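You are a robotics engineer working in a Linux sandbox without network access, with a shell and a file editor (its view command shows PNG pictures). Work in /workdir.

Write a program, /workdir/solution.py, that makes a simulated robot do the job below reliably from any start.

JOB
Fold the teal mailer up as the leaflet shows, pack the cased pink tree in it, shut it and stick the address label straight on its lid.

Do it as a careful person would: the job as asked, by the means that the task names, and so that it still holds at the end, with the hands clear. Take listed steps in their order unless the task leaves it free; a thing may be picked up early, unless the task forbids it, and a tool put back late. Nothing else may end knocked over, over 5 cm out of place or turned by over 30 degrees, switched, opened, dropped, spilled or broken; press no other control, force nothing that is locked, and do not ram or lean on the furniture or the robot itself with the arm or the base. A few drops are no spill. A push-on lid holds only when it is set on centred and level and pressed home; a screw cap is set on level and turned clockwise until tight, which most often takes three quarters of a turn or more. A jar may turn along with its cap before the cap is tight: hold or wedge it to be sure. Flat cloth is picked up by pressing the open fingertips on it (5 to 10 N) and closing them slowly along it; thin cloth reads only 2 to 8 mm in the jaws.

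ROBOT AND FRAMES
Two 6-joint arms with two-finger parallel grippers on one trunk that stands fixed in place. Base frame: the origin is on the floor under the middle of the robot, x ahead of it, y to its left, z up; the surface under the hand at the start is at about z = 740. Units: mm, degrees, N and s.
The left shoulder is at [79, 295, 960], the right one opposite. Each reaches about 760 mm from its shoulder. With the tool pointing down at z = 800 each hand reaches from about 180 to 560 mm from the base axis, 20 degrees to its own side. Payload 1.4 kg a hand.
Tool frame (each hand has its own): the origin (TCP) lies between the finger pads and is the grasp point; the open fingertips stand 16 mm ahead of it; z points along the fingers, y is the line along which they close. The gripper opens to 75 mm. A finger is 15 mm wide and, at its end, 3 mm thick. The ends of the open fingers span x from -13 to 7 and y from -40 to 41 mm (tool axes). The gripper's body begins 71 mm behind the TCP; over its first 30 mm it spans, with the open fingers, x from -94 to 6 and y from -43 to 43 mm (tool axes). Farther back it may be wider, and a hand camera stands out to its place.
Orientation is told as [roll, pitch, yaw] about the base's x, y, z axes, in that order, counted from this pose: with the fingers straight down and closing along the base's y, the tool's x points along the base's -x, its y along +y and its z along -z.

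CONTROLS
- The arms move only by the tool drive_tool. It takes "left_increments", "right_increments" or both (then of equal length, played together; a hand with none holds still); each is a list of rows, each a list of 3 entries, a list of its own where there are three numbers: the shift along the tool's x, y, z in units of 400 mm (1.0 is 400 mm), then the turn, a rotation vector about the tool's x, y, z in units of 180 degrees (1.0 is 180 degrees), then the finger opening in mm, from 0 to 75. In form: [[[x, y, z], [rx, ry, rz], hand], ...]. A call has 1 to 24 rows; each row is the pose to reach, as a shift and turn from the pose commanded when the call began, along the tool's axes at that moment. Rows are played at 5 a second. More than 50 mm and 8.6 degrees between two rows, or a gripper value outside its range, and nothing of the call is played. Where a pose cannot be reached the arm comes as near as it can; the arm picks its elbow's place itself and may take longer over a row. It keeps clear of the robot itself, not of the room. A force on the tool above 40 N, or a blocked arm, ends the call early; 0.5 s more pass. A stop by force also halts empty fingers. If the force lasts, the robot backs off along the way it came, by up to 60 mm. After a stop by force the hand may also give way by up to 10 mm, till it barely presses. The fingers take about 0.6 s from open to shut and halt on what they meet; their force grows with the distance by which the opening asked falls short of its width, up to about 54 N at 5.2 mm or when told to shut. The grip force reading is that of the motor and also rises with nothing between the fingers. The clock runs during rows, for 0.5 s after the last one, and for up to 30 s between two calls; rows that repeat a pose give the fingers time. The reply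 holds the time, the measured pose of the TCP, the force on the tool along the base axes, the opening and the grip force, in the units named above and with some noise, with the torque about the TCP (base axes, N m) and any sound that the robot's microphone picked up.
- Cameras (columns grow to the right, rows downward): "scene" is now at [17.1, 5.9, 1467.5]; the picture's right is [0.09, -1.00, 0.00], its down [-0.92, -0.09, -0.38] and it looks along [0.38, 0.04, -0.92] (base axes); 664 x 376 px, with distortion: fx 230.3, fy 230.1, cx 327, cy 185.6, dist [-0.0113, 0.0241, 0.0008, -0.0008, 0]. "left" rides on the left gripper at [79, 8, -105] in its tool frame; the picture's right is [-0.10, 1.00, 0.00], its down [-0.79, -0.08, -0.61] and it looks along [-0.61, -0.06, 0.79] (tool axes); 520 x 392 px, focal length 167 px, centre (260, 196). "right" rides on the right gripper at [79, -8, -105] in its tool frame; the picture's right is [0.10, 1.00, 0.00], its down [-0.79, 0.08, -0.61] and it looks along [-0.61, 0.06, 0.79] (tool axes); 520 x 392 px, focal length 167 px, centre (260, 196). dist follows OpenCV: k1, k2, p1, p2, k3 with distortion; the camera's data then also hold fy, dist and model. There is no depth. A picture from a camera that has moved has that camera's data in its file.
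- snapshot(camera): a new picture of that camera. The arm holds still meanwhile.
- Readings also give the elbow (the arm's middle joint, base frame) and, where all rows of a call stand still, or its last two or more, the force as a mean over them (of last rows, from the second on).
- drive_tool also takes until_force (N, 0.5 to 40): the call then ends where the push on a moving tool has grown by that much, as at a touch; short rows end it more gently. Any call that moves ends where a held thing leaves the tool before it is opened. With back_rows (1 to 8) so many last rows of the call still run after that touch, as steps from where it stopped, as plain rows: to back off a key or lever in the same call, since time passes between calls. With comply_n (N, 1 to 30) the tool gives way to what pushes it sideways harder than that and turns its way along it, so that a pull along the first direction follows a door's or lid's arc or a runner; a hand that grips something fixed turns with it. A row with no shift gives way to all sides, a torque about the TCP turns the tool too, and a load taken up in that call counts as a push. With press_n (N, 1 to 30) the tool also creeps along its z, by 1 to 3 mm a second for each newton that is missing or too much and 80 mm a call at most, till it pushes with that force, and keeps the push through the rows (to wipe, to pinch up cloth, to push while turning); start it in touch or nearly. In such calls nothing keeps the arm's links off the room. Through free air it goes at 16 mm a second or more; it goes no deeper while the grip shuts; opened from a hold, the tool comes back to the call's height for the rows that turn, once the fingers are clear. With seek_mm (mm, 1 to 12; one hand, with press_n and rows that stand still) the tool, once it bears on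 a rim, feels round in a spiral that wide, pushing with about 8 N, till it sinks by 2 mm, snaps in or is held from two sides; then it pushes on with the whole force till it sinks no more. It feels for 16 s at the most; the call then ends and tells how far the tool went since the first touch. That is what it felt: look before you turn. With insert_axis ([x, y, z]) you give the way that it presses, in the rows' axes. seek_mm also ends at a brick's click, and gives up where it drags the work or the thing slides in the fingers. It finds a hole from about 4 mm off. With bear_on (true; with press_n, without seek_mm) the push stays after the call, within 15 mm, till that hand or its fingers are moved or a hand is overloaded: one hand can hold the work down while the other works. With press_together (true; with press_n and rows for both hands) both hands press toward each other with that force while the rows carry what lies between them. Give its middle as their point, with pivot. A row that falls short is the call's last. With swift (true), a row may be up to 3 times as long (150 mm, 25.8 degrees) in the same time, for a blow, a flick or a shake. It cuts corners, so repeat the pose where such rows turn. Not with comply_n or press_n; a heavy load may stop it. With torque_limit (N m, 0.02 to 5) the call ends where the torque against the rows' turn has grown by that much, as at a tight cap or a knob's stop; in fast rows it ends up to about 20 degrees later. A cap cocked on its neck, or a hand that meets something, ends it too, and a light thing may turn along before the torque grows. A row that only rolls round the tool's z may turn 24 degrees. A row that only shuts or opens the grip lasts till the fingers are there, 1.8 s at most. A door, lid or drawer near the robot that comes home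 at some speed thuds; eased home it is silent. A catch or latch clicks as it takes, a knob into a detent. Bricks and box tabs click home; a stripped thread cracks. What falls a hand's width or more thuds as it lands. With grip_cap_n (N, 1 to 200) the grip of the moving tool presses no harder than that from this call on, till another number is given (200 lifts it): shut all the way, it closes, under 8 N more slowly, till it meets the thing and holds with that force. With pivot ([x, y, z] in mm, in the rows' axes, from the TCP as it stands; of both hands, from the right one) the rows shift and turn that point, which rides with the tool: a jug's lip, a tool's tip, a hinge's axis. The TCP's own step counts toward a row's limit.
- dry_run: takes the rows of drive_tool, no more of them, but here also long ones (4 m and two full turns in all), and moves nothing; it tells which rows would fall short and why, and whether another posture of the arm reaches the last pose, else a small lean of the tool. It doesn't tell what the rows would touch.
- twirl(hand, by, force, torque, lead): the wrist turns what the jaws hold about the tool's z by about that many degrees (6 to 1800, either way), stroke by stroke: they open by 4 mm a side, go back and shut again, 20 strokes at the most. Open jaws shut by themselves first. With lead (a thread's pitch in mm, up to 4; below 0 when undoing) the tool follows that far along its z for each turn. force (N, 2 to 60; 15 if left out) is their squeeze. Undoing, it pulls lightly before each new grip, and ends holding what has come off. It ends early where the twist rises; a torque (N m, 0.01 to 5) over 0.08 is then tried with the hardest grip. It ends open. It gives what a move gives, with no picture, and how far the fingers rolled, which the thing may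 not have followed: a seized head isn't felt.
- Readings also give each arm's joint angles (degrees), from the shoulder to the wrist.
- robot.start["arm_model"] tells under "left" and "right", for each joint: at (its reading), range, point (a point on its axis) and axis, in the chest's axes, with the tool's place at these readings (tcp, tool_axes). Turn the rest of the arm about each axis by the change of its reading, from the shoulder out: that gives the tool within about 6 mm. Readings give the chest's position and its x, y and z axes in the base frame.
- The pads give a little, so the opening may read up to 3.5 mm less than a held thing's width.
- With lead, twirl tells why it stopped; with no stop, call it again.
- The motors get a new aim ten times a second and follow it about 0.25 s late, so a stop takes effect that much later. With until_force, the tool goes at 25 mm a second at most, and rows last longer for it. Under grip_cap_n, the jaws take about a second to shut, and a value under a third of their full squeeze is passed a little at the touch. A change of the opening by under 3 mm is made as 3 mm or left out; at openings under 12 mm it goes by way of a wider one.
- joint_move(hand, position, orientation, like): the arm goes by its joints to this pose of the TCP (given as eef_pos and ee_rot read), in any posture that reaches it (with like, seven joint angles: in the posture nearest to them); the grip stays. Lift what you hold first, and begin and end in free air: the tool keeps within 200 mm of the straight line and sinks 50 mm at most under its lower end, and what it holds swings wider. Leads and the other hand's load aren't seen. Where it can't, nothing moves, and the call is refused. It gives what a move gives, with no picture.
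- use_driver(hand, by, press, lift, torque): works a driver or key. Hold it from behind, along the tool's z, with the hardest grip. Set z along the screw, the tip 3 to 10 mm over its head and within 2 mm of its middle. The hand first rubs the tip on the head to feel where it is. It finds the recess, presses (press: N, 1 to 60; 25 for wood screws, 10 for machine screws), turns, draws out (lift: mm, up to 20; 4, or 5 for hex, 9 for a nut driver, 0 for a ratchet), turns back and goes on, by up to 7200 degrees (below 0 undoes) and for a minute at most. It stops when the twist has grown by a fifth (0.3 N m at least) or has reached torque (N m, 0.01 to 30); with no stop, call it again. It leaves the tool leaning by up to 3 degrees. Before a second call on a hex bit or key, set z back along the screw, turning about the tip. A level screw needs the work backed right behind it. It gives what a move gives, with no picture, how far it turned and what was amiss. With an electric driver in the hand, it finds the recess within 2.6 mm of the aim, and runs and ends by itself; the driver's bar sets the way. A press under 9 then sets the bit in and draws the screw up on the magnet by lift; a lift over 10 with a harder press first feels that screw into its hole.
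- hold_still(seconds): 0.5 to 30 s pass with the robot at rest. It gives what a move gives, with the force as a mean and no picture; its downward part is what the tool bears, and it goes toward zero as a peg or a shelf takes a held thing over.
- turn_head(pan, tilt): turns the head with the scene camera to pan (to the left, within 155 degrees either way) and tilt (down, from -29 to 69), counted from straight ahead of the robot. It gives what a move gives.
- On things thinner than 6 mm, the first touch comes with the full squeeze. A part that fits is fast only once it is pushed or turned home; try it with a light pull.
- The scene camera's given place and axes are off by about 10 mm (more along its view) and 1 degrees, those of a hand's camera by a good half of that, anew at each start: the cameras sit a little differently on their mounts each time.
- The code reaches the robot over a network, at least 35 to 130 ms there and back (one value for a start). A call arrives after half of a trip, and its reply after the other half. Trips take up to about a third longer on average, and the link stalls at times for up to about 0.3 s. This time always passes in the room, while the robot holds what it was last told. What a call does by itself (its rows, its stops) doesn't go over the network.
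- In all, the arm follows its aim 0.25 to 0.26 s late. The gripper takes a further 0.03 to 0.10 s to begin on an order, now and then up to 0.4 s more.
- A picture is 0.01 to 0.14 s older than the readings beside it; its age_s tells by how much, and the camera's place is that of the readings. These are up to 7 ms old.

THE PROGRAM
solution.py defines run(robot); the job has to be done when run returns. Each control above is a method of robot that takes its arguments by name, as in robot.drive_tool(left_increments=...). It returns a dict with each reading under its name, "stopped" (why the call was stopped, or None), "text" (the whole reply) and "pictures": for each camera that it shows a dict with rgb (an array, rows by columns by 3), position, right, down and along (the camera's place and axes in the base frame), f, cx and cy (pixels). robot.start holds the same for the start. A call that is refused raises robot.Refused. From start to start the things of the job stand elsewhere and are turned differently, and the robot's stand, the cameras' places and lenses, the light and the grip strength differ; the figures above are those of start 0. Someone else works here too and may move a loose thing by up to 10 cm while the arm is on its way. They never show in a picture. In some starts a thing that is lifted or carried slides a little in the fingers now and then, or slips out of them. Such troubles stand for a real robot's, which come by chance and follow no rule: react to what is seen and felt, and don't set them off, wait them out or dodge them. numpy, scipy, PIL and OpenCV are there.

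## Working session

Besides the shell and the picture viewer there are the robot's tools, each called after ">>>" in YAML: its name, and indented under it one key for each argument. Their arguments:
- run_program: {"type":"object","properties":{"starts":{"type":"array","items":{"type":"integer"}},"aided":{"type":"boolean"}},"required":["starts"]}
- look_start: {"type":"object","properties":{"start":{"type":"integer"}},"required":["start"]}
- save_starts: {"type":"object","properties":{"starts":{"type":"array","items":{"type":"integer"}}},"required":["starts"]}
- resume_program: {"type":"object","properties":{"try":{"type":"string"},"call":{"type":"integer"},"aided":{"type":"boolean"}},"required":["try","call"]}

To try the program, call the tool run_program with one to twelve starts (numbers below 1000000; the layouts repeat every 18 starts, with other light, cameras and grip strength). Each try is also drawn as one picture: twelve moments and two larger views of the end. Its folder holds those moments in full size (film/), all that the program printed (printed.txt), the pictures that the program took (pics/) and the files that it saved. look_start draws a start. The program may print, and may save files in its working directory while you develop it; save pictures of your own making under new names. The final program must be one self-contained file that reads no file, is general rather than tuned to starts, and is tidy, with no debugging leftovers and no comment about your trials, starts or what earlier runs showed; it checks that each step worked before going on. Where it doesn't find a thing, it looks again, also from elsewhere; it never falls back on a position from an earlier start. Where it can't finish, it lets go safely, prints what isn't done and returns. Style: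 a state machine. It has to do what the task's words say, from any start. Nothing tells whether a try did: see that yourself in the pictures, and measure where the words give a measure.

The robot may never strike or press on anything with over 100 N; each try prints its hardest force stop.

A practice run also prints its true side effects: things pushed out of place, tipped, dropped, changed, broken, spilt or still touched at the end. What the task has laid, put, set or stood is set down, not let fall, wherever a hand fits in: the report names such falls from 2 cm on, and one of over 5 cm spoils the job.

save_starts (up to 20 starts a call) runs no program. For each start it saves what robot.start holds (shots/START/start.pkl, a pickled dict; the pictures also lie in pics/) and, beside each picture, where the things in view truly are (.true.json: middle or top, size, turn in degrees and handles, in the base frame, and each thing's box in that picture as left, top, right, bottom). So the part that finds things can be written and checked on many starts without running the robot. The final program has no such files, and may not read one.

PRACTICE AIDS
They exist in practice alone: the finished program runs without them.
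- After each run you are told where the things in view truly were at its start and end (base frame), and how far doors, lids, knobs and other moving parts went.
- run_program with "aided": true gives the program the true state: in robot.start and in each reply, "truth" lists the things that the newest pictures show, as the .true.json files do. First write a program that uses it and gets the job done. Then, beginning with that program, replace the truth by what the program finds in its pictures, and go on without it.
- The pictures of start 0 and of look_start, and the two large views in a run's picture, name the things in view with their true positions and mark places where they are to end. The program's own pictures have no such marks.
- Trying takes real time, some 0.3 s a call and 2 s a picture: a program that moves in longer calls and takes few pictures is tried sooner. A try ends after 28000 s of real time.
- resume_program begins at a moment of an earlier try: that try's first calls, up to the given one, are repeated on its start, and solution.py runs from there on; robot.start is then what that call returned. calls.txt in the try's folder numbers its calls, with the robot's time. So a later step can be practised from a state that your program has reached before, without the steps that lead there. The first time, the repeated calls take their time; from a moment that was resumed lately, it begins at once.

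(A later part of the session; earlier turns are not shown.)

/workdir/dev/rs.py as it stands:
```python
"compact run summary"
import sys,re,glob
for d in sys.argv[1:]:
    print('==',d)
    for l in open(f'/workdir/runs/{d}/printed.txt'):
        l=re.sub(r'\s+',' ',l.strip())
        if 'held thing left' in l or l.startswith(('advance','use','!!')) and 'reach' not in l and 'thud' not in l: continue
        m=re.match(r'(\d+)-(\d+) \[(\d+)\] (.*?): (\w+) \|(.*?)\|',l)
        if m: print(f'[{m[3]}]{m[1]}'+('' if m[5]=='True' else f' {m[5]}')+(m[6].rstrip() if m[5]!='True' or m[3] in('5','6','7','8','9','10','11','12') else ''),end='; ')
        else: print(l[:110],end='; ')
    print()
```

>>> run_program:
  starts: [39,79,52,36]
  aided: true

```text
start 39: the program ran to its end; ended at 1751 s after 985 calls; force stops 0; side effects: none; picture: runs/111_start39/film.png
truly, at the start (base frame, mm): teal mailer middle [270.0, 54.0, 741.0], turned -103.0 degrees; cased pink tree middle [506.0, 261.0, 760.0], turned -71.0 degrees; teal mailer inside top [274.0, 53.0, 743.0], turned -103.0 degrees; address label middle [443.0, -250.0, 815.0], turned -97.0 degrees; stepped side middle [383.0, 551.0, 850.0], turned -90.0 degrees; stepped side middle [383.0, 599.0, 850.0], turned -90.0 degrees; orange carnelian tree middle [271.0, 485.0, 772.0], turned -90.0 degrees; purple amethyst tree middle [351.0, 485.0, 772.0], turned -90.0 degrees; teal mailer right back ear middle [330.0, -73.0, 741.0], turned to 0.0 degrees (shut 90.0, open 0.0); yellow citrine tree middle [306.0, 425.0, 772.0], turned -90.0 degrees; slotted block middle [384.0, 575.0, 750.0], turned -90.0 degrees; teal mailer right outer wall middle [244.0, -60.0, 741.0], turned to -0.0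 degrees (shut 90.0, open 0.0); teal mailer right wall top middle [237.0, -92.0, 741.0], turned to 0.0 degrees (shut 90.0, open 0.0); green aventurine tree middle [436.0, 485.0, 772.0], turned -90.0 degrees; blue sodalite tree middle [386.0, 425.0, 772.0], turned -90.0 degrees; teal mailer right lid wing middle [420.0, -80.0, 741.0], turned to 0.0 degrees (shut 90.0, open 0.0)
truly, at the end (base frame, mm): address label middle [407.0, 50.0, 799.0], turned -60.0 degrees; yellow citrine tree middle [306.0, 425.0, 772.0], turned -90.0 degrees; orange carnelian tree middle [271.0, 485.0, 772.0], turned -90.0 degrees; purple amethyst tree middle [351.0, 485.0, 772.0], turned -90.0 degrees; blue sodalite tree middle [386.0, 425.0, 772.0], turned -90.0 degrees; stepped side middle [383.0, 551.0, 850.0], turned -90.0 degrees; green aventurine tree middle [436.0, 485.0, 772.0], turned -90.0 degrees; stepped side middle [383.0, 599.0, 850.0], turned -90.0 degrees; red garnet tree middle [471.0, 425.0, 772.0], turned -90.0 degrees; slotted block middle [384.0, 575.0, 750.0], turned -90.0 degrees; label feeder middle [483.0, -256.0, 777.0], turned -97.0 degrees; teal mailer left wall top middle [354.0, 137.0, 800.0], turned to 78.9 degrees (shut 90.0, open 0.0); teal mailer left outer wall middle [352.0, 140.0, 771.0], turned to 89.6 degrees (shut 90.0, open 0.0); teal mailer left lid wing middle [361.0, 132.0, 776.0], turned to 89.0 degrees (shut 90.0, open 0.0); teal mailer left inner wall middle [356.0, 134.0, 772.0], turned to 100.3 degrees (shut 90.0, open 0.0); walnut stand base middle [383.0, 750.0, 749.0], turned -90.0 degrees
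truly, parts that move: teal mailer right back ear turns from 90 (shut) to 0 (open) degrees: 0 at the start, 0 to 135.9 on the way, 89.5 at the end; teal mailer right outer wall turns from 90 (shut) to 0 (open) degrees: -0 at the start, -0.1 to 90.5 on the way, 89.6 at the end; teal mailer right wall top turns from 90 (shut) to 0 (open) degrees: 0 at the start, 0 to 97 on the way, 80.4 at the end; teal mailer right lid wing turns from 90 (shut) to 0 (open) degrees: 0 at the start, 0 to 157.3 on the way, 90.2 at the end; teal mailer right inner wall turns from 90 (shut) to 0 (open) degrees: 0 at the start, 0 to 112.9 on the way, 98.8 at the end; teal mailer back wall turns from 90 (shut) to 0 (open) degrees: -0 at the start, -0 to 89.5 on the way, 87.1 at the end; teal mailer lid turns from 90 (shut) to 0 (open) degrees: -0 at the start, -1.7 to 95.4 on the way, 95.2 at the end; teal mailer right front ear turns from 90 (shut) to 0 (open) degrees: -0 at the start, -1.1 to 135.6 on the way, 89.5 at the end
74M
  spot [420.   0. -20.] 1s
  advance 522 6 True [420.   0. -20.] 25s
  use ll 0 [[0, -22, -58], [0, -22, 2]] hold front 26 6 at [421.   1. -20.] 30s
507-565 [13] crease the top of the left side: True | front ?/81 Louter ?/22 Ltop ?/67 Linner ?/8 | box 419 7 -20 est 421 1 -20 160s 474M
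  use ll 1 [[0, -30, -42], [0, -30, 0]] hold left back ear 26 5 at [421.   1. -20.] 0s
  !! 607 heard: click, click
565-619 [14] close the left side: True | front ?/89 back ?/86 lid ?/3 Lfear ?/90 Lbear ?/89 Louter ?/89 Ltop ?/80 Linner ?/100 | box 420 11 -20 est 421 7 -20 134s 474M
  spot [360. 200.  20.] 5s
  advance 632 8 True [360. 200.  20.] 29s
  use rr 0 [[0, -22, 58], [0, -22, -2]] hold front 26 3 at [359. 204.  20.] 38s
619-675 [16] crease the top of the right side: True | lid 0/-1 Lbear 90/89 Louter 90/90 Ltop 79/80 Linner 100/100 Rfear ?/81 Router ?/26 Rtop ?/67 Rinner ?/7 | box 356 209 20 est 359 204 20 186s 474M
  use rr 4 [[0, -40, 42], [0, -40, 0]] hold front 26 3 at [359. 204.  20.] 0s
  !! 711 heard: click, click
675-723 [17] close the right side: True | Rfear ?/89 Rbear ?/89 Router ?/90 Rtop ?/80 Rinner ?/100 | box 356 207 19 est 360 201 19 150s 474M
  spot [340.  60.  20.] 10s
  advance 739 6 True [340.  60.  20.] 35s
  use ll 4 [[-90, 0, 0], [-90, 0, 0]] at [341.  61.  20.] 51s
  case to [341.  61. 110.] [342.0, 68.0, 763.0]
723-767 [19] pack the tree: True |  | box 338 66 21 est 341 61 20 90s 474M
  use ll 3 [[-75, -40, -40], [-75, -40, -30]] hold lid 34 3 at [341.  61.  20.] 2s
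767-803 [20] bend the tuck flap: True | tuck ?/70 | box 336 65 21 est 339 60 21 82s 474M
  use ll 2 [[60, 50, -30], [75, 40, -40]] hold tuck 30 6 at [339.  60.  21.] 2s
803-841 [21] bend the left wing: True | Lwing 86/87 | box 338 65 21 est 342 60 21 74s 474M
  use rr 0 [[-75, 50, 40], [-75, 40, 50]] hold tuck 30 7 at [342.  60.  21.] 1s
841-880 [22] bend the right wing: True | Rwing ?/87 | box 338 66 20 est 341 62 20 79s 474M
  spot [400.  60.  30.] 6s
  advance 895 3 True [400.  60.  30.] 30s
880-899 [23] line the mailer up: True |  | box 398 64 30 est 402 57 30 43s 474M
  use ll 19 [[-90, -40, -25], [-90, -40, 2]] at [402.  57.  30.] 0s
   fit 924 left 0.35 41
899-928 [24] shut the lid: True | back ?/90 lid ?/91 tuck ?/89 | box 398 64 30 est 403 58 30 54s 474M
928-959 [25] lay the label on the lid: True |  | box 397 63 30 est 403 58 30 63s 474M
959-985 [26] press the label down: True |  | box 397 63 30 est 402 58 30 29s 474M
The mailer is folded, packed, shut and labelled.

start 79: the program ran to its end; ended at 2291 s after 1260 calls; force stops 1, the hardest at 40 N; side effects: none; picture: runs/111_start79/film.png
truly, at the start (base frame, mm): teal mailer middle [450.0, 137.0, 741.0], turned 168.0 degrees; cased pink tree middle [419.0, 338.0, 760.0], turned 178.0 degrees; teal mailer inside top [450.0, 133.0, 743.0], turned 168.0 degrees; address label middle [310.0, -298.0, 815.0], turned -86.0 degrees; teal mailer right lid wing middle [318.0, -15.0, 741.0], turned to 0.0 degrees (shut 90.0, open 0.0); orange carnelian tree middle [271.0, 485.0, 772.0], turned -90.0 degrees; teal mailer right back ear middle [324.0, 75.0, 741.0], turned to 0.0 degrees (shut 90.0, open 0.0); yellow citrine tree middle [306.0, 425.0, 772.0], turned -90.0 degrees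; teal mailer lid middle [414.0, -34.0, 741.0], turned to -0.0 degrees (shut 90.0, open 0.0); purple amethyst tree middle [351.0, 485.0, 772.0], turned -90.0 degrees; teal mailer tuck flap middle [397.0, -115.0, 741.0], turned to -0.0 degrees (shut 90.0, open 0.0); stepped side middle [383.0, 551.0, 850.0], turned -90.0 degrees; teal mailer back wall middle [432.0, 51.0, 741.0], turned to -0.0 degrees (shut 90.0, open 0.0); teal mailer right wall top middle [304.0, 168.0, 741.0], turned to 0.0 degrees (shut 90.0, open 0.0); blue sodalite tree middle [386.0, 425.0, 772.0], turned -90.0 degrees; stepped side middle [383.0, 599.0, 850.0], turned -90.0 degrees
truly, at the end (base frame, mm): teal mailer middle [392.0, 170.0, 741.0], turned -104.0 degrees; cased pink tree middle [636.0, 396.0, 760.0], turned -152.0 degrees; teal mailer inside top [396.0, 169.0, 743.0], turned -104.0 degrees; address label middle [310.0, -298.0, 815.0], turned -86.0 degrees; yellow citrine tree middle [306.0, 425.0, 772.0], turned -90.0 degrees; blue sodalite tree middle [386.0, 425.0, 772.0], turned -90.0 degrees; purple amethyst tree middle [351.0, 485.0, 772.0], turned -90.0 degrees; orange carnelian tree middle [271.0, 485.0, 772.0], turned -90.0 degrees; stepped side middle [383.0, 551.0, 850.0], turned -90.0 degrees; green aventurine tree middle [436.0, 485.0, 772.0], turned -90.0 degrees; teal mailer left wall top middle [422.0, 292.0, 790.0], turned to 37.0 degrees (shut 90.0, open 0.0); teal mailer left inner wall middle [415.0, 266.0, 803.0], turned to 71.9 degrees (shut 90.0, open 0.0); label feeder middle [350.0, -295.0, 777.0], turned -86.0 degrees; red garnet tree middle [471.0, 425.0, 772.0], turned -90.0 degrees; teal mailer left front ear middle [377.0, 266.0, 773.0], turned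 to 81.2 degrees (shut 90.0, open 0.0); stepped side middle [383.0, 599.0, 850.0], turned -90.0 degrees
truly, parts that move: teal mailer right lid wing turns from 90 (shut) to 0 (open) degrees: 0 at the start, 0 to 1.4 on the way, 1 at the end; teal mailer right back ear turns from 90 (shut) to 0 (open) degrees: 0 at the start, 0 to 130.3 on the way, 58.8 at the end; teal mailer lid turns from 90 (shut) to 0 (open) degrees: -0 at the start, -1.6 to 9.6 on the way, -0.6 at the end; teal mailer tuck flap turns from 90 (shut) to 0 (open) degrees: -0 at the start, -0 to 0.1 on the way, 0 at the end; teal mailer back wall turns from 90 (shut) to 0 (open) degrees: -0 at the start, -0 to 90.5 on the way, 66.3 at the end; teal mailer right wall top turns from 90 (shut) to 0 (open) degrees: 0 at the start, -0.1 to 12.8 on the way, 0.6 at the end; teal mailer right front ear turns from 90 (shut) to 0 (open) degrees: -0 at the start, -6.6 to 136.5 on the way, 77.5 at the end; teal mailer right outer wall turns from 90 (shut) to 0 (open) degrees: -0 at the start, -2 to 2.6 on the way, 0.6 at the end
left hand): the held thing left the tool; the commanded pose is now the measured one
   fit 899 left 0.60 269
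822-907 [14] close the left side: True | lid ?/-6 Lfear 81/102 Lbear ?/33 Louter ?/45 Ltop 37/66 Linner 72/135 Rbear ?/63 | box 454 155 4 est 457 165 4 245s 464M
  use ll 30 [[-90, -4, 0], [-90, -4, 0]] at [457. 165.   4.] 0s
907-925 [15] press the left side home: False | Lfear 81/68 Lbear ?/54 Louter ?/52 Ltop 31/66 Linner 72/35 | box 453 155 4 est 457 164 5 28s 464M
  use ll 18 [[0, -30, -42], [0, -30, 0]] hold left back ear 26 8 at [457. 164.   5.] 0s
  STOP 956 stopped in row 3 (left hand): the held thing left the tool; the commanded pose is now the measured one
   fit 984 left 0.55 260
925-992 [14] close the left side: False | Lbear ?/104 Louter ?/49 Ltop 37/66 Linner 72/47 | box 447 174 3 est 451 184 3 197s 464M
  spot [500.  80.  20.] 2s
  advance 1006 5 True [500.  80.  20.] 34s
  use ll 22 [[0, -30, -42], [0, -30, 0]] hold left back ear 26 2 at [501.  80.  20.] 43s
992-1076 [14] close the left side: False | Lfear ?/111 Louter ?/52 Ltop 37/73 Linner 72/70 | box 486 79 18 est 491 89 19 234s 464M
  use ll 18 [[0, -30, -42], [0, -30, 0]] hold left back ear 26 2 at [491.  89.  19.] 0s
1076-1145 [14] close the left side: False | Lbear ?/120 Ltop 37/76 Linner 72/60 | box 481 87 16 est 486 97 17 203s 464M
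  spot [420. 200.  30.] 2s
  advance 1161 5 True [420. 200.  30.] 34s
  use ll 10 [[0, -30, -42], [0, -30, 0]] hold left back ear 26 2 at [420. 200.  29.] 44s
1145-1170 [14] close the left side: TROUBLE | back 64/65 Lfear ?/75 Lbear 76/83 Louter ?/31 Linner 72/50 Lwing ?/3 Rfear 78/79 Rbear 61/62 | box 418 190 28 est 419 200 30 53s 464M
close the left side: the right hand cannot follow its path
  spot [400. 160. -10.] 2s
  advance 1187 5 True [400. 160. -10.] 34s
  use ll 14 [[0, -30, -42], [0, -30, 0]] hold left back ear 26 11 at [400. 159. -11.] 42s
  STOP 1226 stopped in row 3 (left hand): the held thing left the tool; the commanded pose is now the measured one
   fit 1252 left 0.52 221
1174-1260 [14] close the left side: False | back ?/68 Lfear 81/82 Lbear ?/97 Louter ?/53 Linner 72/26 Rfear ?/76 Rbear ?/59 | box 392 170 -14 est 394 179 -13 244s 464M
Not done: close the left side; press the left side home; crease the top of the right side; close the right side; press the right side home; pack the tree; bend the tuck flap; bend the left wing; bend the right wing; line the mailer up; shut the lid; lay the label on the lid; press the label down

start 52: the program ran to its end; ended at 1014 s after 533 calls; force stops 0; side effects: none; picture: runs/111_start52/film.png
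truly, at the start (base frame, mm): teal mailer middle [423.0, -4.0, 741.0], turned 34.0 degrees; cased pink tree middle [251.0, 308.0, 760.0], turned -95.0 degrees; teal mailer inside top [421.0, -1.0, 743.0], turned 34.0 degrees; address label middle [489.0, -280.0, 815.0], turned -86.0 degrees; teal mailer lid middle [325.0, 140.0, 741.0], turned to -0.0 degrees (shut 90.0, open 0.0); teal mailer right lid wing middle [405.0, 197.0, 741.0], turned to 0.0 degrees (shut 90.0, open 0.0); teal mailer tuck flap middle [278.0, 208.0, 741.0], turned to -0.0 degrees (shut 90.0, open 0.0); teal mailer back wall middle [373.0, 69.0, 741.0], turned to -0.0 degrees (shut 90.0, open 0.0); teal mailer right back ear middle [466.0, 130.0, 741.0], turned to 0.0 degrees (shut 90.0, open 0.0); teal mailer left wall top middle [299.0, -88.0, 741.0], turned to 0.0 degrees (shut 90.0, open 0.0); teal mailer left inner wall middle [273.0, -106.0, 741.0], turned to 0.0 degrees (shut 90.0, open 0.0); teal mailer left outer wall middle [326.0, -70.0, 741.0], turned to -0.0 degrees (shut 90.0, open 0.0); teal mailer left lid wing middle [243.0, 86.0, 741.0], turned to 0.0 degrees (shut 90.0, open 0.0); teal mailer left front ear middle [380.0, -138.0, 741.0], turned to -0.0 degrees (shut 90.0, open 0.0); teal mailer left back ear middle [282.0, 5.0, 741.0], turned to 0.0 degrees (shut 90.0, open 0.0); teal mailer right outer wall middle [520.0, 62.0, 741.0], turned to -0.0 degrees (shut 90.0, open 0.0)
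truly, at the end (base frame, mm): teal mailer middle [309.0, -105.0, 752.0], turned -71.0 degrees; cased pink tree middle [656.0, 402.0, 760.0], turned -152.0 degrees; teal mailer inside top [313.0, -103.0, 753.0], turned -71.0 degrees; address label middle [489.0, -280.0, 815.0], turned -86.0 degrees; blue sodalite tree middle [336.0, 425.0, 772.0], turned -90.0 degrees; yellow citrine tree middle [256.0, 425.0, 772.0], turned -90.0 degrees; stepped side middle [333.0, 551.0, 850.0], turned -90.0 degrees; purple amethyst tree middle [301.0, 485.0, 772.0], turned -90.0 degrees; green aventurine tree middle [386.0, 485.0, 772.0], turned -90.0 degrees; red garnet tree middle [421.0, 425.0, 772.0], turned -90.0 degrees; orange carnelian tree middle [221.0, 485.0, 772.0], turned -90.0 degrees; stepped side middle [333.0, 599.0, 850.0], turned -90.0 degrees; teal mailer right front ear middle [290.0, -229.0, 791.0], turned to -1.2 degrees (shut 90.0, open 0.0); teal mailer right inner wall middle [369.0, -273.0, 765.0], turned to 23.5 degrees (shut 90.0, open 0.0); slotted block middle [334.0, 575.0, 750.0], turned -90.0 degrees; teal mailer right wall top middle [358.0, -246.0, 753.0], turned to 0.4 degrees (shut 90.0, open 0.0)
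truly, parts that move: teal mailer lid turns from 90 (shut) to 0 (open) degrees: -0 at the start, -1.4 to 0.1 on the way, -1.4 at the end; teal mailer right lid wing turns from 90 (shut) to 0 (open) degrees: 0 at the start, 0 to 0.3 on the way, 0.3 at the end; teal mailer tuck flap turns from 90 (shut) to 0 (open) degrees: -0 at the start, -0 to -0 on the way, 0 at the end; teal mailer back wall turns from 90 (shut) to 0 (open) degrees: -0 at the start, -0 to 38.9 on the way, 11.4 at the end; teal mailer right back ear turns from 90 (shut) to 0 (open) degrees: 0 at the start, 0 to 0.3 on the way, 0.1 at the end; teal mailer left wall top turns from 90 (shut) to 0 (open) degrees: 0 at the start, 0 to 8.6 on the way, 0.2 at the end; teal mailer left inner wall turns from 90 (shut) to 0 (open) degrees: 0 at the start, 0 to 49 on the way, 24 at the end; teal mailer left outer wall turns from 90 (shut) to 0 (open) degrees: -0 at the start, -0.5 to 0.2 on the way, 0 at the end
407 [7] crease the back wall: False | Lfear ?/-3 Rfear -1/-3 | box 313 -11 39 est 319 -6 41 60s 472M
  use rr 2 [[86, -1, 2], [86, -1, -47]] hold bottom 64 0 at [319.  -6.  41.] 1s
407-438 [7] crease the back wall: False |  | box 313 -11 39 est 319 -6 40 59s 472M
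  spot [320.  80.  10.] 11s
  advance 453 5 True [320.  80.  10.] 34s
  use ll 2 [[-86, -1, -2], [-86, -1, 47]] hold bottom 64 6 at [319.  80.  10.] 51s
438-492 [7] crease the back wall: True | back ?/10 Lbear 4/0 | box 316 74 9 est 319 81 11 119s 483M
  spot [ 320. -100.   20.] 8s
  advance 508 7 True [ 320. -100.   20.] 34s
   fit 512 scene left right 0.59 917
492-512 [8] raise the back wall: TROUBLE | back ?/1 Rfear -1/22 Rinner 24/28 | box 309 -105 19 TILT 10 est 316 -98 20 59s 483M
raise the back wall: there is no place where the hands can do it
   fit 515 scene left right 0.57 901
515-515 [8] raise the back wall: TROUBLE |  | box 309 -105 19 TILT 10 est 315 -98 20 4s 483M
raise the back wall: there is no place where the hands can do it
   fit 518 scene left right 0.58 908
518-518 [8] raise the back wall: TROUBLE |  | box 309 -105 19 TILT 10 est 315 -98 20 4s 483M
raise the back wall: there is no place where the hands can do it
   fit 521 scene left right 0.59 919
521-521 [8] raise the back wall: TROUBLE |  | box 309 -105 19 TILT 10 est 316 -98 20 4s 483M
raise the back wall: there is no place where the hands can do it
   fit 524 scene left right 0.59 927
524-524 [8] raise the back wall: TROUBLE | Lbear ?/3 | box 309 -105 19 TILT 10 est 315 -98 20 4s 483M
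raise the back wall: there is no place where the hands can do it
   fit 527 scene left right 0.59 922
527-527 [8] raise the back wall: TROUBLE |  | box 309 -105 19 TILT 10 est 315 -98 20 4s 483M
raise the back wall: there is no place where the hands can do it
   fit 530 scene left right 0.58 907
530-530 [8] raise the back wall: TROUBLE |  | box 309 -105 19 TILT 10 est 315 -98 20 4s 483M
raise the back wall: there is no place where the hands can do it
   fit 533 scene left right 0.59 924
Not done: raise the back wall; fold in the left back ear; fold in the left front ear; fold in the right back ear; fold in the right front ear; crease the top of the left side; close the left side; press the left side home; crease the top of the right side; close the right side; press the right side home; pack the tree; bend the tuck flap; bend the left wing; bend the right wing; line the mailer up; shut the lid; lay the label on the lid; press the label down

start 36: the program ran to its end; ended at 1339 s after 674 calls; force stops 0; side effects: none; picture: runs/111_start36/film.png
truly, at the start (base frame, mm): teal mailer middle [306.0, 104.0, 741.0], turned -61.0 degrees; cased pink tree middle [344.0, 336.0, 760.0], turned 153.0 degrees; teal mailer inside top [310.0, 106.0, 743.0], turned -61.0 degrees; address label middle [546.0, -200.0, 815.0], turned -76.0 degrees; teal mailer left back ear middle [329.0, 243.0, 741.0], turned to 0.0 degrees (shut 90.0, open 0.0); teal mailer left lid wing middle [413.0, 275.0, 741.0], turned to 0.0 degrees (shut 90.0, open 0.0); yellow citrine tree middle [306.0, 475.0, 772.0], turned -90.0 degrees; blue sodalite tree middle [386.0, 475.0, 772.0], turned -90.0 degrees; teal mailer left wall top middle [234.0, 236.0, 741.0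], turned to 0.0 degrees (shut 90.0, open 0.0); teal mailer left inner wall middle [219.0, 264.0, 741.0], turned to 0.0 degrees (shut 90.0, open 0.0); teal mailer left outer wall middle [250.0, 207.0, 741.0], turned to -0.0 degrees (shut 90.0, open 0.0); teal mailer back wall middle [383.0, 147.0, 741.0], turned to -0.0 degrees (shut 90.0, open 0.0); teal mailer lid middle [459.0, 188.0, 741.0], turned to -0.0 degrees (shut 90.0, open 0.0); red garnet tree middle [471.0, 475.0, 772.0], turned -90.0 degrees; purple amethyst tree middle [351.0, 535.0, 772.0], turned -90.0 degrees; orange carnelian tree middle [271.0, 535.0, 772.0], turned -90.0 degrees
truly, at the end (base frame, mm): teal mailer middle [369.0, 192.0, 741.0], turned -119.0 degrees; cased pink tree middle [639.0, 398.0, 760.0], turned -146.0 degrees; teal mailer inside top [373.0, 190.0, 743.0], turned -119.0 degrees; address label middle [546.0, -200.0, 815.0], turned -76.0 degrees; yellow citrine tree middle [306.0, 475.0, 772.0], turned -90.0 degrees; blue sodalite tree middle [386.0, 475.0, 772.0], turned -90.0 degrees; purple amethyst tree middle [351.0, 535.0, 772.0], turned -90.0 degrees; teal mailer left inner wall middle [419.0, 280.0, 807.0], turned to 74.0 degrees (shut 90.0, open 0.0); orange carnelian tree middle [271.0, 535.0, 772.0], turned -90.0 degrees; teal mailer left wall top middle [431.0, 301.0, 790.0], turned to 27.1 degrees (shut 90.0, open 0.0); teal mailer left front ear middle [380.0, 289.0, 773.0], turned to 79.2 degrees (shut 90.0, open 0.0); red garnet tree middle [471.0, 475.0, 772.0], turned -90.0 degrees; stepped side middle [383.0, 601.0, 850.0], turned -90.0 degrees; green aventurine tree middle [436.0, 535.0, 772.0], turned -90.0 degrees; teal mailer left outer wall middle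 [422.0, 285.0, 764.0], turned to 51.0 degrees (shut 90.0, open 0.0); teal mailer front wall middle [314.0, 223.0, 770.0], turned to 80.3 degrees (shut 90.0, open 0.0)
truly, parts that move: teal mailer left back ear turns from 90 (shut) to 0 (open) degrees: 0 at the start, -0.8 to 132.5 on the way, 75.5 at the end; teal mailer left lid wing turns from 90 (shut) to 0 (open) degrees: 0 at the start, -1.4 to 24 on the way, 3.2 at the end; teal mailer left wall top turns from 90 (shut) to 0 (open) degrees: 0 at the start, -0.2 to 92.7 on the way, 27.1 at the end; teal mailer left inner wall turns from 90 (shut) to 0 (open) degrees: 0 at the start, 0 to 122.6 on the way, 74 at the end; teal mailer left outer wall turns from 90 (shut) to 0 (open) degrees: -0 at the start, -0.3 to 90.5 on the way, 51 at the end; teal mailer back wall turns from 90 (shut) to 0 (open) degrees: -0 at the start, -0 to 89.9 on the way, 55 at the end; teal mailer lid turns from 90 (shut) to 0 (open) degrees: -0 at the start, -1.6 to 10.2 on the way, -0.1 at the end; teal mailer tuck flap turns from 90 (shut) to 0 (open) degrees: -0 at the start, -0 to -0 on the way, 0 at the end
 64 6 at [418. -81. -30.] 68s
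393-443 [10] fold in the left front ear: True | front ?/75 Lfear ?/78 Rbear 0/1 Rwing 0/-0 | box 411 -91 -31 est 418 -81 -30 116s 471M
  use rr 1 [[30, 10, 60], [-15, 0, 60]] hold bottom 64 6 at [418. -81. -30.] 2s
443-473 [11] fold in the right back ear: True | back ?/45 Rbear 85/88 Rinner 54/56 | box 400 -83 -36 est 408 -73 -35 64s 471M
  use rr 1 [[135, 30, -10], [150, -40, -30]] hold bottom 64 5 at [408. -73. -35.] 1s
473-501 [12] fold in the right front ear: True | Rfear ?/78 | box 400 -83 -36 est 408 -73 -35 71s 471M
  spot [420.  40. -10.] 1s
  advance 514 6 True [420.  40. -10.] 30s
  use ll 1 [[0, -22, -58], [0, -22, 2]] hold front 26 0 at [421.  41. -10.] 35s
501-555 [13] crease the top of the left side: True | front ?/80 back ?/50 lid ?/-4 Lfear 79/78 Louter ?/24 Ltop 54/52 Linner 15/19 | box 416 32 -11 est 421 41 -10 166s 471M
  spot [400.  40.  20.] 8s
  advance 568 4 True [400.  40.  20.] 26s
  spot [380. 200. -30.] 4s
  advance 584 8 True [380. 200. -30.] 32s
  use ll 0 [[0, -20, -42], [0, -20, 0]] hold left back ear 26 4 at [381. 199. -30.] 83s
   fit 600 left 0.58 336
555-656 [14] close the left side: False | back ?/54 lid ?/2 Lfear 79/74 Louter 51/48 Ltop 27/52 Linner 74/52 | box 369 192 -29 est 371 199 -28 298s 471M
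656-656 [14] close the left side: TROUBLE |  | box 369 192 -29 est 371 199 -28 18s 471M
close the left side: there is no place where the hands can do it
659-659 [14] close the left side: TROUBLE |  | box 369 192 -29 est 371 199 -28 18s 471M
close the left side: there is no place where the hands can do it
662-662 [14] close the left side: TROUBLE |  | box 369 192 -29 est 371 199 -28 18s 471M
close the left side: there is no place where the hands can do it
665-665 [14] close the left side: TROUBLE |  | box 369 192 -29 est 371 199 -28 18s 471M
close the left side: there is no place where the hands can do it
668-668 [14] close the left side: TROUBLE |  | box 369 192 -29 est 371 199 -28 18s 471M
close the left side: there is no place where the hands can do it
671-671 [14] close the left side: TROUBLE |  | box 369 192 -29 est 371 199 -28 18s 471M
close the left side: there is no place where the hands can do it
Not done: close the left side; press the left side home; crease the top of the right side; close the right side; press the right side home; pack the tree; bend the tuck flap; bend the left wing; bend the right wing; line the mailer up; shut the lid; lay the label on the lid; press the label down
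```

```bash
cd /workdir; cp -r src w/src_111; python3 dev/rs.py 111_start39 111_start79 111_start52 111_start36 | fold -w 4000 | cut -c1-2300
```

```text
== 111_start39
[0]0; [1]16; case to [620. 415. 75.] [616.0, 416.0, 760.0]; [2]47; spot [360. 100. 10.] 13s; [3]67; [4]126; [5]157 False front ?/23; [5]195 front ?/40; [6]235 front ?/80; [7]252 back ?/13; spot [440. -20. 60.] 17s; [8]289 back ?/64; [9]346 back ?/58 Lbear ?/78 Rfear ?/-3; [10]375 TROUBLE front 80/80 back 58/58 Lbear 76/78 Rinner 24/24; fold in the left front ear: no free way for the left hand; [10]387 TROUBLE; fold in the left front ear: no free way for the left hand; spot [440. 140. -30.] 11s; [10]401 front 76/76 Lfear 81/81; [11]449 Rbear ?/79; [12]479 Rfear ?/78; spot [420. 0. -20.] 1s; [13]507; [14]565; spot [360. 200. 20.] 5s; [16]619; [17]675; spot [340. 60. 20.] 10s; case to [341. 61. 110.] [342.0, 68.0, 763.0]; [19]723; [20]767; [21]803; [22]841; spot [400. 60. 30.] 6s; [23]880; fit 924 left 0.35 41; [24]899; [25]928; [26]959; The mailer is folded, packed, shut and labelled.; 
== 111_start79
[0]0; [1]16; case to [635. 415. 30.] [636.0, 396.0, 760.0]; [2]42; spot [380. 40. 20.] 15s; STOP 159 stopped in row 3 (left hand): the force on the tool passed its limit at 40 N (the readings are from a; [3]61 TROUBLE; lift the left edge: a move ended early: stopped in row 3 (left hand): the force on the tool passed its limit a; [3]166; [4]195; [5]225 False front ?/9; [5]262 False front ?/29 Linner 22/17; spot [440. -40. 60.] 26s; [5]299 front ?/57; [6]384 front ?/83; [7]402 back ?/13 Linner ?/21 Rinner ?/21; [8]440 back ?/69 Rbear ?/3 Rinner ?/25; [9]476 back ?/64 lid ?/-4 Lbear ?/78 Rfear ?/-4 Rbear ?/0; [10]506 TROUBLE front 81/80 back 61/60 Lbear 76/74 Rinner 25/24; fold in the left front ear: no free way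 for the left hand; [10]518 TROUBLE; fold in the left front ear: no free way for the left hand; spot [440. 40. -20.] 11s; [10]532 lid ?/-0 Lfear 81/82 Lbear ?/78 Rfear ?/-1; [11]586 back ?/51 Rbear ?/76; [12]617 Rfear ?/76; [13]648; [14]687 False back ?/68 Lfear ?/74 Louter ?/41 Ltop 29/52 Linner 63/46 Rinner ?/29; [14]755 False Lbear ?/86 Louter ?/50 Ltop 37/52 Linner 71/57 Rinner ?/25; spot [460. 140. 10.] 2s; fit 899 left 0.60 269; [14]822; [15]907 False Lfear 81/68 Lbear ?/54 Louter ?/52 Ltop 31/66 Linner 72/35; fit 984 left 0.55 260; [14]925 False Lbear ?/104 Louter ?/49 Ltop 37/66 Linner 72/47; spot [500. 80. 20.] 2s; [14]992 False Lfear ?/111 Louter ?/52 Ltop 37/73 Linner 72/70; [14]1076 False Lbear ?/120 Ltop 37/76 Linner 72/60; spot [420. 200. 30.] 2s; [14]1145 TROUBLE back 64/65 Lfear ?/75 Lbear 76/83 Louter ?/31 Linner 72/50 Lwing ?/3 Rfear 78/79 Rbear 61/62; close the left side: the right hand cannot follow its path; spot [400. 160. -10.] 2s; fit 1252 left 0.52 221; [14]1174 False back ?/68 Lfear 81/82 Lbear ?/97 Louter ?/53 Linner 72/26 Rfear ?/76 Rbear ?/59; Not done: close the left side; press the left side home; crease the top of the right side; close the right sid; 
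== 111_start52
[0]0; [1]16; case to [650. 415. 30.] [656.0, 402.0, 760.0]; [2]45; spot [320. 0. 0.] 5s; [3]64; [4]187; spot [360. -20. 50.] 22s; [5]217 False front ?/25; spot [320. 0. 40.] 23s; [5]297 front ?/44; [6]359 front ?/82; [7]376 False Lfear ?/-3 Rfear -1/-3; [7]407 False; spot [320. 80. 10.] 11s; [7]438 back ?/10 Lbear 4/0; spot [ 320. -100. 20.] 8s; fit 512 scene left right 0.59 917; [8]492 TROUBLE back ?/1 Rfear -1/22 Rinner 24/28; raise the back wall: there is no place where the hands can do it; fit 515 scene left right 0.57 901; [8]515 TROUBLE; raise the back wall: there is no place where the hands can do it; fit 518 scene left right 0.58 908; [8]518 TROUBLE; raise the back wall: there is no place where the hands can do it; fit 521 scene left right 0.59 919; [8]521 TROUBLE; raise the back wall: there is no place where the hands can do it; fit 524 scene left right 0.59 927; [8]524 TROUBLE Lbear ?/3; raise the back wall: there is no place where the hands can do it; fit 527 scene left right 0.59 922; [8]527 TROUBLE; raise the back wall: there is no place where the hands can do it; fit 530 scene left right 0.58 907; [8]530 TROUBLE; raise the back wall: there is no place where the hands can do it; fit 533 scene left right 0.59 924; Not done: raise the back wall; fold in the left back ear; fold in the left front ear; fold in the right back e; 
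== 111_start36
[0]0; [1]16; case to [635. 415. 30.] [639.0, 398.0, 760.0]; [2]47; spot [380. 40. 20.] 16s; [3]66; [4]121; [5]149 False front ?/19; [5]188 front ?/36; [6]226 front ?/81; spot [440. 60. 60.] 19s; [7]245 back ?/11 Rinner ?/22; [8]301 back ?/59 Lwing 5/3; [9]337 back ?/51 Lbear ?/76 Rbear ?/4 Rinner ?/34; [10]367 TROUBLE front 80/79 back 52/52 Lbear 75/76 Rinner 26/32 Rwing 0/3; fold in the left front ear: no free way for the left hand; [10]379 TROUBLE Rinner 26/28; fold in the left front ear: no free way for the left hand; spot [420. -80. -30.] 9s; [10]393 front ?/75 Lfear ?/78 Rbear 0/1 Rwing 0/-0; [11]443 back ?/45 Rbear 85/88 Rinner 54/56; [12]473 Rfear ?/78; spot [420. 40. -10.] 1s; [13]501; spot [400. 40. 20.] 8s; spot [380. 200. -30.] 4s; fit 600 left 0.58 336; [14]555 False back ?/54 lid ?/2 Lfear 79/74 Louter 51/48 Ltop 27/52 Linner 74/52; [14]656 TROUBLE; close the left side: there is no place where the hands can do it; [14]659 TROUBLE; close the left side: there is no place where the hands can do it; [14]662 TROUBLE; close the left side: there is no place where the hands can do it; [14]665 TROUBLE; close the left side: there is no place where the hands can do it; [14]668 TROUBLE; close the left side: there is no place where the hands can do it; [14]671 TROUBLE; close the left side: there is no place where the hands can do it; Not done: close the left side; press the left side home; crease the top of the right side; close the right sid; 
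```

```bash
cd /workdir; cat src/g_paths.py
```

```text
from f_plan import *

# ---------------------------------------------------------------------------
# The paths that fold the mailer
# ---------------------------------------------------------------------------

OVERBEND = 138.0   # card keeps about six tenths of a bend, so a wall bent this far stands nearly upright
PACKED = shift(0, 0, CARD) @ spin(0, 0, 90)   # the case in the mailer


def rest_angle(bend):
    """Where a crease comes to rest after a bend."""
    return max(0.64 * (bend - 10), 0)


def renewable(maker):
    """The path can be made again for other crease angles."""
    def make(folds, *rest, **named):
        path = maker(folds, *rest, **named)
        path.renew = lambda folds: maker(folds, *rest, **named)
        return path
    return make


def finger_corner(side, gap):
    return HEEL + (0, side * 0.52 * gap, 0)


def choices(*options):
    return grid(*options).T


def pinch_path(folds, point, yaw, inner, width, run_up, crease, touching, pitch, shove):
    """One finger presses `run_up` short of a point of a crease, the other takes the edge `width` beyond it.
    The hand rolls over and the edge rises with it, while the pressing finger slides into the crease.
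    `inner` is the side of the tool that the pressing finger is on. A crease that is still flat is the hardest:
    it wants the whole fingertip against the edge, so a small pitch, and the arm shoves the edge in."""
    def stage(roll, height=0, slack=0):
        short = np.interp(roll, (16, 36), (run_up, 0))
        gap = (width * cosd(rest) + short + slack - 3) / 1.04
        place = shift(np.add(point, (0, 0, height + 2.5 * sind(roll))))
        pose = place @ posed(short * inward, yaw, pitch, -inner * roll, finger_corner(inner, gap))
        return pose, gap, creased(folds, **{crease: max(roll, 0) + rest})

    rest, inward = folds[INDEX[crease]], apply(spin(0, 0, yaw), (0, inner, 0))
    return Path([stage(-2.5, height, 7) for height in (40, 6, 0)]
                + [stage(roll) for roll in (-2.5, 4, 10, 16, 22, 29, 36)] + [stage(47, slack=-4)], touching,
                bias=-pitch * (0.15 if rest < 6 else 0.01), contact=finger_corner(inner, width),
                press=2 * [0] + 9 * [16], shove=inward * (shove if rest < 6 else 2.5))


PITCHES = (-1, -5, -10, -17, -25, -35)


def front_pinch(folds):
    along, pitch = choices((-40, 30, 70), PITCHES[:4 if folds[INDEX['front']] < 6 else None])
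    return pinch_path(folds, vec(-59, along, CARD), -90, 1, 57.6, 16, 'front',
                      ('bottom', 'front', 'left front ear', 'right front ear'), pitch, 8)


def back_pinch(folds):
    """The outer finger stands in the notch between an ear and a wing."""
    return pinch_path(folds, (61.9, 105, CARD), -86, -1, 50.8, 14, 'back',
                      ('left outer', 'bottom', 'back', 'left back ear', 'left wing'), np.array(PITCHES), 8)


def side_pinch(folds):
    return pinch_path(folds, (-10, 153, CARD), 0, -1, 55.5, 8, 'left inner', ('left outer', 'left top', 'left inner'),
                      np.array(PITCHES), 2.5)


@renewable
def front_roll(folds):
    """The hand takes the raised front wall and turns with it."""
    def stage(wall, depth, gap, lead=0, back_off=0):
        state = creased(folds, front=wall)
        hold = posed(vec(-59 - depth, along, CARD / 2), -90, pitch, 90 - lead) @ shift(0, 0, -back_off)
        return frame_of('front', state) @ hold, gap, state

    along, pitch = choices((-50, -25, 25, 50, 70), (5, -5, -15, -25, -35, -45))
    rest = folds[INDEX['front']]
    lead = np.clip(75 - rest, 0, 36)
    return Path([stage(rest, 44, 30, lead, 30), stage(rest, 44, 30, lead)]
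                + [stage(a, 38, 3) for a in np.linspace(rest + lead, OVERBEND, 8)]
                + [stage(a, 38, 3) for a in np.linspace(OVERBEND, 86, 5)[1:]] + [stage(86, 38, 30, 0, 45)],
                ('front', 'left front ear', 'right front ear'), press=2)


@renewable
def back_roll(folds, last=OVERBEND):
    """The hand takes a wing and carries the lid round the back wall's crease, so that the lid stays straight."""
    pitch, bend = choices(np.arange(-15, -80, -5), (0, 12, 25))

    def stage(angle, back_off, gap):
        state = creased(folds, back=angle)
        wing = nudge(vec(0, 0, 0, bend * np.clip((90 - angle) / 60, 0, 1), 0, 0), (0, 76.5, CARD / 2))
        hold = posed((186, 100, CARD / 2), -90, pitch, -90)
        return frame_of('lid', state) @ shift(-back_off * hold[:, :3, 2]) @ wing @ hold, gap, state

    rest = folds[INDEX['back']]
    crease = apply(inv(stage(90, 0, 3)[0]), (59, 85, 59))
    return Path([stage(rest, 50, 36), stage(rest, 0, 36)]
                + [stage(a, 0, 3) for a in np.linspace(rest, last, 12)]
                + [stage(a, 0, 3) for a in np.linspace(last, 0.62 * last, 6)[1:]] + [stage(0.62 * last, 50, 36)],
                ('left wing', 'lid', 'tuck'), bias=bend / 10 + (OVERBEND - last) / 4, contact=crease)


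def poke_path(folds, name, point, last, inset=0):
    """A fingertip pushes a panel round its crease, and may move in toward it by `inset`."""
    def stage(angle, away):
        state = creased(folds, **{name: angle})
        M = frame_of(name, state)
        return poking(apply(M, (point[0], point[1] - inset * min(angle / 60, 1), -away)), M[:3, 2]), 0, state

    rest = folds[INDEX[name]]
    angles = np.linspace(rest, last, int((last - rest) / 19) + 2)
    return Path([stage(rest, 14)] + [stage(a, 0) for a in angles], free=True)


def ear_poke(folds, wall, last=138):
    """The push is low on the ear, where it hardly leans the wall."""
    return poke_path(folds, f'left {wall} ear', (75 if wall == 'back' else -75, 124), last)


SIDE_PANELS = ('left outer', 'left top', 'left inner', 'left front ear', 'left back ear')


def top_roll(folds):
    """The side's narrow top bends only if it is clamped. One finger slides under the inner wall as far as the
    top's crease; the hand bends that crease over, and then raises the side."""
    along, pitch = choices((-45, -35, -25, -15), (-10, -16, -22, -28))

    def slide(y, z, gap):
        return posed(vec(along, y, z), 0, pitch, -58, finger_corner(1, gap)), gap, folds

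    def clamp(outer, top, gap=3, back_off=0):
        state = creased(folds, left_outer=outer, left_top=top, left_inner=0)
        hold = posed(vec(along, 146.6 + back_off, CARD / 2), 0, pitch, -90, HEEL)
        return frame_of('left top', state) @ hold, gap, state

    return Path([slide(228, 16, 34), slide(212, 5, 34), slide(185, 4, 30), slide(162, 3.5, 16), slide(147, 3.5, 9)]
                + [clamp(*angles) for angles in ((3, 29), (3, 50), (2, 72), (1, 95), (0, 115), (3, 93), (15, 76),
                                                 (30, 68), (45, 62), (58, 56), (32, 60))]
                + [clamp(32, 60, 24, 70)], SIDE_PANELS, snug=9, press=6 * [0] + 4 * [7] + 7 * [0])


@renewable
def side_close(folds):
    """The open hand straddles the side, leaning out, and its outer finger brings the outer wall upright.
    The inner finger then takes the inner wall round and down; leaning in, the hand seats the tabs."""
    along, pitch = choices((-5, -20, 10), (0, -10, -20, -30, -40))

    def stage(outer, lean=42, gap=75, depth=15, bend=None, clear=0):
        state = creased(folds, back=88, left_outer=outer, **({'left_top': 80, 'left_inner': bend} if bend else {}))
        slope = max(outer, 48)
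        point = vec(along, 89.5 + 58 * cosd(outer) - depth * cosd(slope) + clear * sind(slope),
                    1.3 + 58 * sind(outer) - depth * sind(slope) - clear * cosd(slope))
        point[:, 2] = np.maximum(point[:, 2], 4)
        return posed(point, 0, pitch, -lean, finger_corner(1, gap)), gap, state

    rest = folds[INDEX['left outer']]
    return Path([stage(rest, depth=depth, clear=clear) for depth, clear in ((-58, 6.5), (-9, 6.5), (-7, 13), (14, 12))]
                + [stage(a) for a in np.linspace(rest, 90, 5)]
                + [stage(90, *rest) for rest in ((42, 48), (20, 46, 15, 10), (0, 46, 16, 30), (0, 39, 27, 52),
                                                 (0, 29, 36, 70), (-8, 20, 38, 86, 4), (-8, 14, 38, 100, 4),
                                                 (8, 10, 34, 100), (0, 9, 26, 100), (-14, 9, 26, 100, 3),
                                                 (0, 24, -15, 100))],
                SIDE_PANELS, snug=4, contact=finger_corner(1, 48), press=17 * [0] + [16, 16, 0])


def side_press(folds):
    """The shut fingers stand across the top of a closed side."""
    yaw, pitch, roll = choices((90, -90), (-10, -4, 4, 10), np.arange(-40, 41, 10))
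    return Path([(posed((0, 83, WALL + z), yaw, pitch, roll), 0, folds) for z in (25, 1)], SIDE_PANELS,
                bias=abs(pitch) / 5 + abs(roll) / 20, press=(0, 24))


@renewable
def wing_hold(folds, sweep):
    """The hand takes the lid across the crease of a flat wing, clear of the tuck flap's way."""
    along, flip, slant = choices((180, 192, 204), (1, -1), (30, 40, 50, 60, 70))
    take = frame_of('lid', folds) @ posed(vec(along, 64, CARD / 2), -90 * flip, -slant * flip, -90 * flip)
    return Path([(take @ shift(0, 0, -75), 34, folds), (take, 34, folds), (take, 3, folds)], ('lid', 'left wing'),
                bias=-along / 30, press=4, sweep=sweep, contact=PAD)


@renewable
def tuck_hold(folds, sweep):
    """The hand takes the tuck flap, which keeps the lid from leaning."""
    along, flip, pitch = choices((-35, -15, 10), (1, -1), np.arange(-48, 49, 12))
    clear, take = (frame_of('tuck', folds) @ posed(vec(x, along, CARD / 2), -90 * flip, pitch, -90 * flip)
                   for x in (305, 245))
    return Path([(clear, 30, folds), (take, 30, folds), (take, 3, folds)], ['tuck'],
                bias=along / 15 + abs(pitch) / 40, press=5, sweep=sweep, contact=PAD, lever=0.5)


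def tuck_poke(folds, last=110):
    """The tuck flap is bent no more than needed: its spring against the front wall keeps the lid shut."""
    return poke_path(folds, 'tuck', (274, -20), last)


def wing_poke(folds, last=155):
    """A wing has to stand square by itself, or it catches on the side as the lid comes down."""
    return poke_path(folds, 'left wing', (180, 117), last, 5)


@renewable
def lid_close(folds):
    """One finger goes down behind the lid while the other draws the tuck flap in. Held so, the lid is turned
    until the flap is behind the front wall; the finger on the lid then presses it home."""
    along, flip, pitch = choices((-35, -10, 15), (1, -1), (-40, -28, -15, -3, 12))

    def stage(depth, gap, clear, lean, lid, tuck):
        state = creased(folds, lid=lid, tuck=tuck)
        pose = posed(vec(231.5 - depth, along, -clear), -90 * flip, pitch, -flip * (90 + lean), HEEL)
        return frame_of('lid', state) @ pose @ shift(0, -0.52 * gap * flip, 0), gap, state

    def drawn(tuck, lid, clear=0, lean=20, reach=30):
        """The front fingertip is on the flap, `reach` from its crease."""
        across = CARD / 2 * (1 - cosd(tuck)) + reach * sind(tuck) + clear
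        depth = across * sind(lean) / cosd(lean) - reach * cosd(tuck) - CARD / 2 * sind(tuck)
        return stage(depth, across / cosd(lean) / 1.04, clear, lean, lid, tuck)

    lid, tuck = folds[INDEX['lid']], folds[INDEX['tuck']]
    touch = drawn(tuck, lid, 4)
    return Path([(touch[0] @ shift(0, 0, -back), *touch[1:]) for back in (60, 10)]
                + [drawn(tuck + share * (110 - tuck), lid, clear) for share, clear in ((0.35, 4), (0.7, 3), (1, 0))]
                + [drawn(110, angle) for angle in np.linspace(lid, 69, 6)[1:]]
                + [stage(*rest) for rest in ((23, 44, 0, 42, 72, 100), (23, 62, 0, 70, 76, 99), (23, 64, 0, 84, 90, 90),
                                             (23, 64, 45, 84, 90, 90))],
                ('lid', 'tuck'), bias=abs(pitch) / 40 + abs(along) / 30, contact=PAD, snug=2, press=10)


def hold_path(folds, points, touching, press, lean=52, count=1, sweep=None, gap=0):
    """The fingertips come down on one of the points and stay there for `count` stages."""
    turns = posed((0, 0, 0), *choices(range(0, 360, 15), range(-50, 51, 10)), at=np.zeros(3)) if gap else TURNS[::3]
    turns = turns[turns[:, 2, 2] < -cosd(lean)]
    poses = np.concatenate([poking(np.array(point), np.array([0, 0, -1.0]), turns) for point in points])
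    if gap:
        tips = carry(poses, TIP + grid([0], (-gap / 2 - 6, gap / 2 + 6), [0])) * (1, 1, 0)
        poses = poses[card_distance(folded(folds), tips, [PANELS[INDEX[name]] for name in touching]).min(0).max(1) < 1]
    if len(poses):
        return Path([(shift(0, 0, 12) @ poses, gap, folds)] + count * [(poses, gap, folds)], touching, press=press,
                    sweep=sweep)


@renewable
def handle_path(folds, count=2, press=0, sweep=None):
    """The hand takes the raised front wall from above, and keeps it upright until `count` stages are over."""
    along, flip, pitch = choices((-50, -38, -26, 26, 38, 55), (1, -1), (-50, -42, -34, -24, -10, 5, 20, 35))
    upright = creased(folds, front=90)
    take, keep = (frame_of('front', state) @ posed(vec(-93, along, CARD / 2), -90 * flip, pitch, 90 * flip)
                  for state in (folds, upright))
    above = shift(52 * frame_of('front', folds)[:3, :3] @ (-1, 0, 0)) @ take
    return Path([(above, 26, folds), (take, 26, folds)] + (count - 1) * [(keep, 3, upright)],
                ['front'] + [ear for ear in ('left front ear', 'right front ear') if folds[INDEX[ear]] < 20],
                bias=abs(pitch + 10) / 40, press=press, sweep=sweep, contact=PAD)


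def front_hold(folds, sweep):
    if folds[INDEX['front']] > 60 and not sweep.moves[INDEX['front']]:
        return handle_path(folds, press=9, sweep=sweep)


@renewable
def ear_hold(folds, sweep):
    """The hand takes a back ear from above and sets it on the bottom, which brings the back wall upright."""
    flip, pitch = choices((1, -1), np.arange(-64, 65, 8))
    upright = creased(folds, back=90)
    take, keep = (frame_of('left back ear', state) @ posed(vec(90, 118, CARD / 2), -90 * flip, pitch, -90 * flip)
                  for state in (folds, upright))
    return Path([(take @ shift(0, 0, -45), 26, folds), (take, 26, folds), (keep, 3, upright)],
                ['left back ear'], press=9, sweep=sweep, contact=PAD)


def side_hold(folds, sweep):
    """A side only closes over ears that lie level, so a back wall that leans out has to be held up."""
    return (ear_hold if folds[INDEX['back']] < 74 else front_hold)(folds, sweep)


def fingertip_hold(folds, sweep, gap=0, press=15):
    """Fingertips press on a panel that lies flat. Only spread ones keep the mailer from turning."""
    points, moves = [(0, -45, CARD), (0, 45, CARD)], sweep.moves
    for side, s in SIDE.items():
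        if folds[INDEX[f'{side} outer']] < 8 and not moves[INDEX[f'{side} inner']]:
            points += [(x, y * s, CARD) for x, y in ((-20, 115), (20, 115), (0, 112), (0, 132), (-15, 137))]
    touching = [p.name for p, m, angle in zip(PANELS, moves, folds)
                if not m and angle < 8 and p.name.endswith(('bottom', 'outer'))]
    return hold_path(folds, points, touching, press, sweep=sweep, gap=gap)


def case_path(folds, origin, target):
    """The hand comes down on the tree's case, and sets it down elsewhere. Its pitch stays as it is;
    a roll or a skew that it needs for reach goes, since the case settles between the pads."""
    flip, pitch, roll, along, skew, turn = choices((0, 180), np.arange(-40, 41, 10), (0, -12, 12, -22, 22, -30, 30),
                                                   (0, -18, 18), (0, -12, 12), (0, 180))
    middle = vec(along, 0, 25 + abs(roll) / 5)
    take = origin @ posed(middle, flip + skew, pitch, roll, at=PAD)
    put = target @ spin(0, 0, turn) @ posed(middle, flip, pitch, at=PAD)
    return Path([(take @ shift(0, 0, -70), 75, folds), (take, 75, folds), (put, 63, folds),
                 (shift(0, 0, 75) @ put, 63, folds)],
                bias=abs(pitch) / 20 + (abs(roll) + abs(along) / 2 + abs(skew)) / 3)
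```

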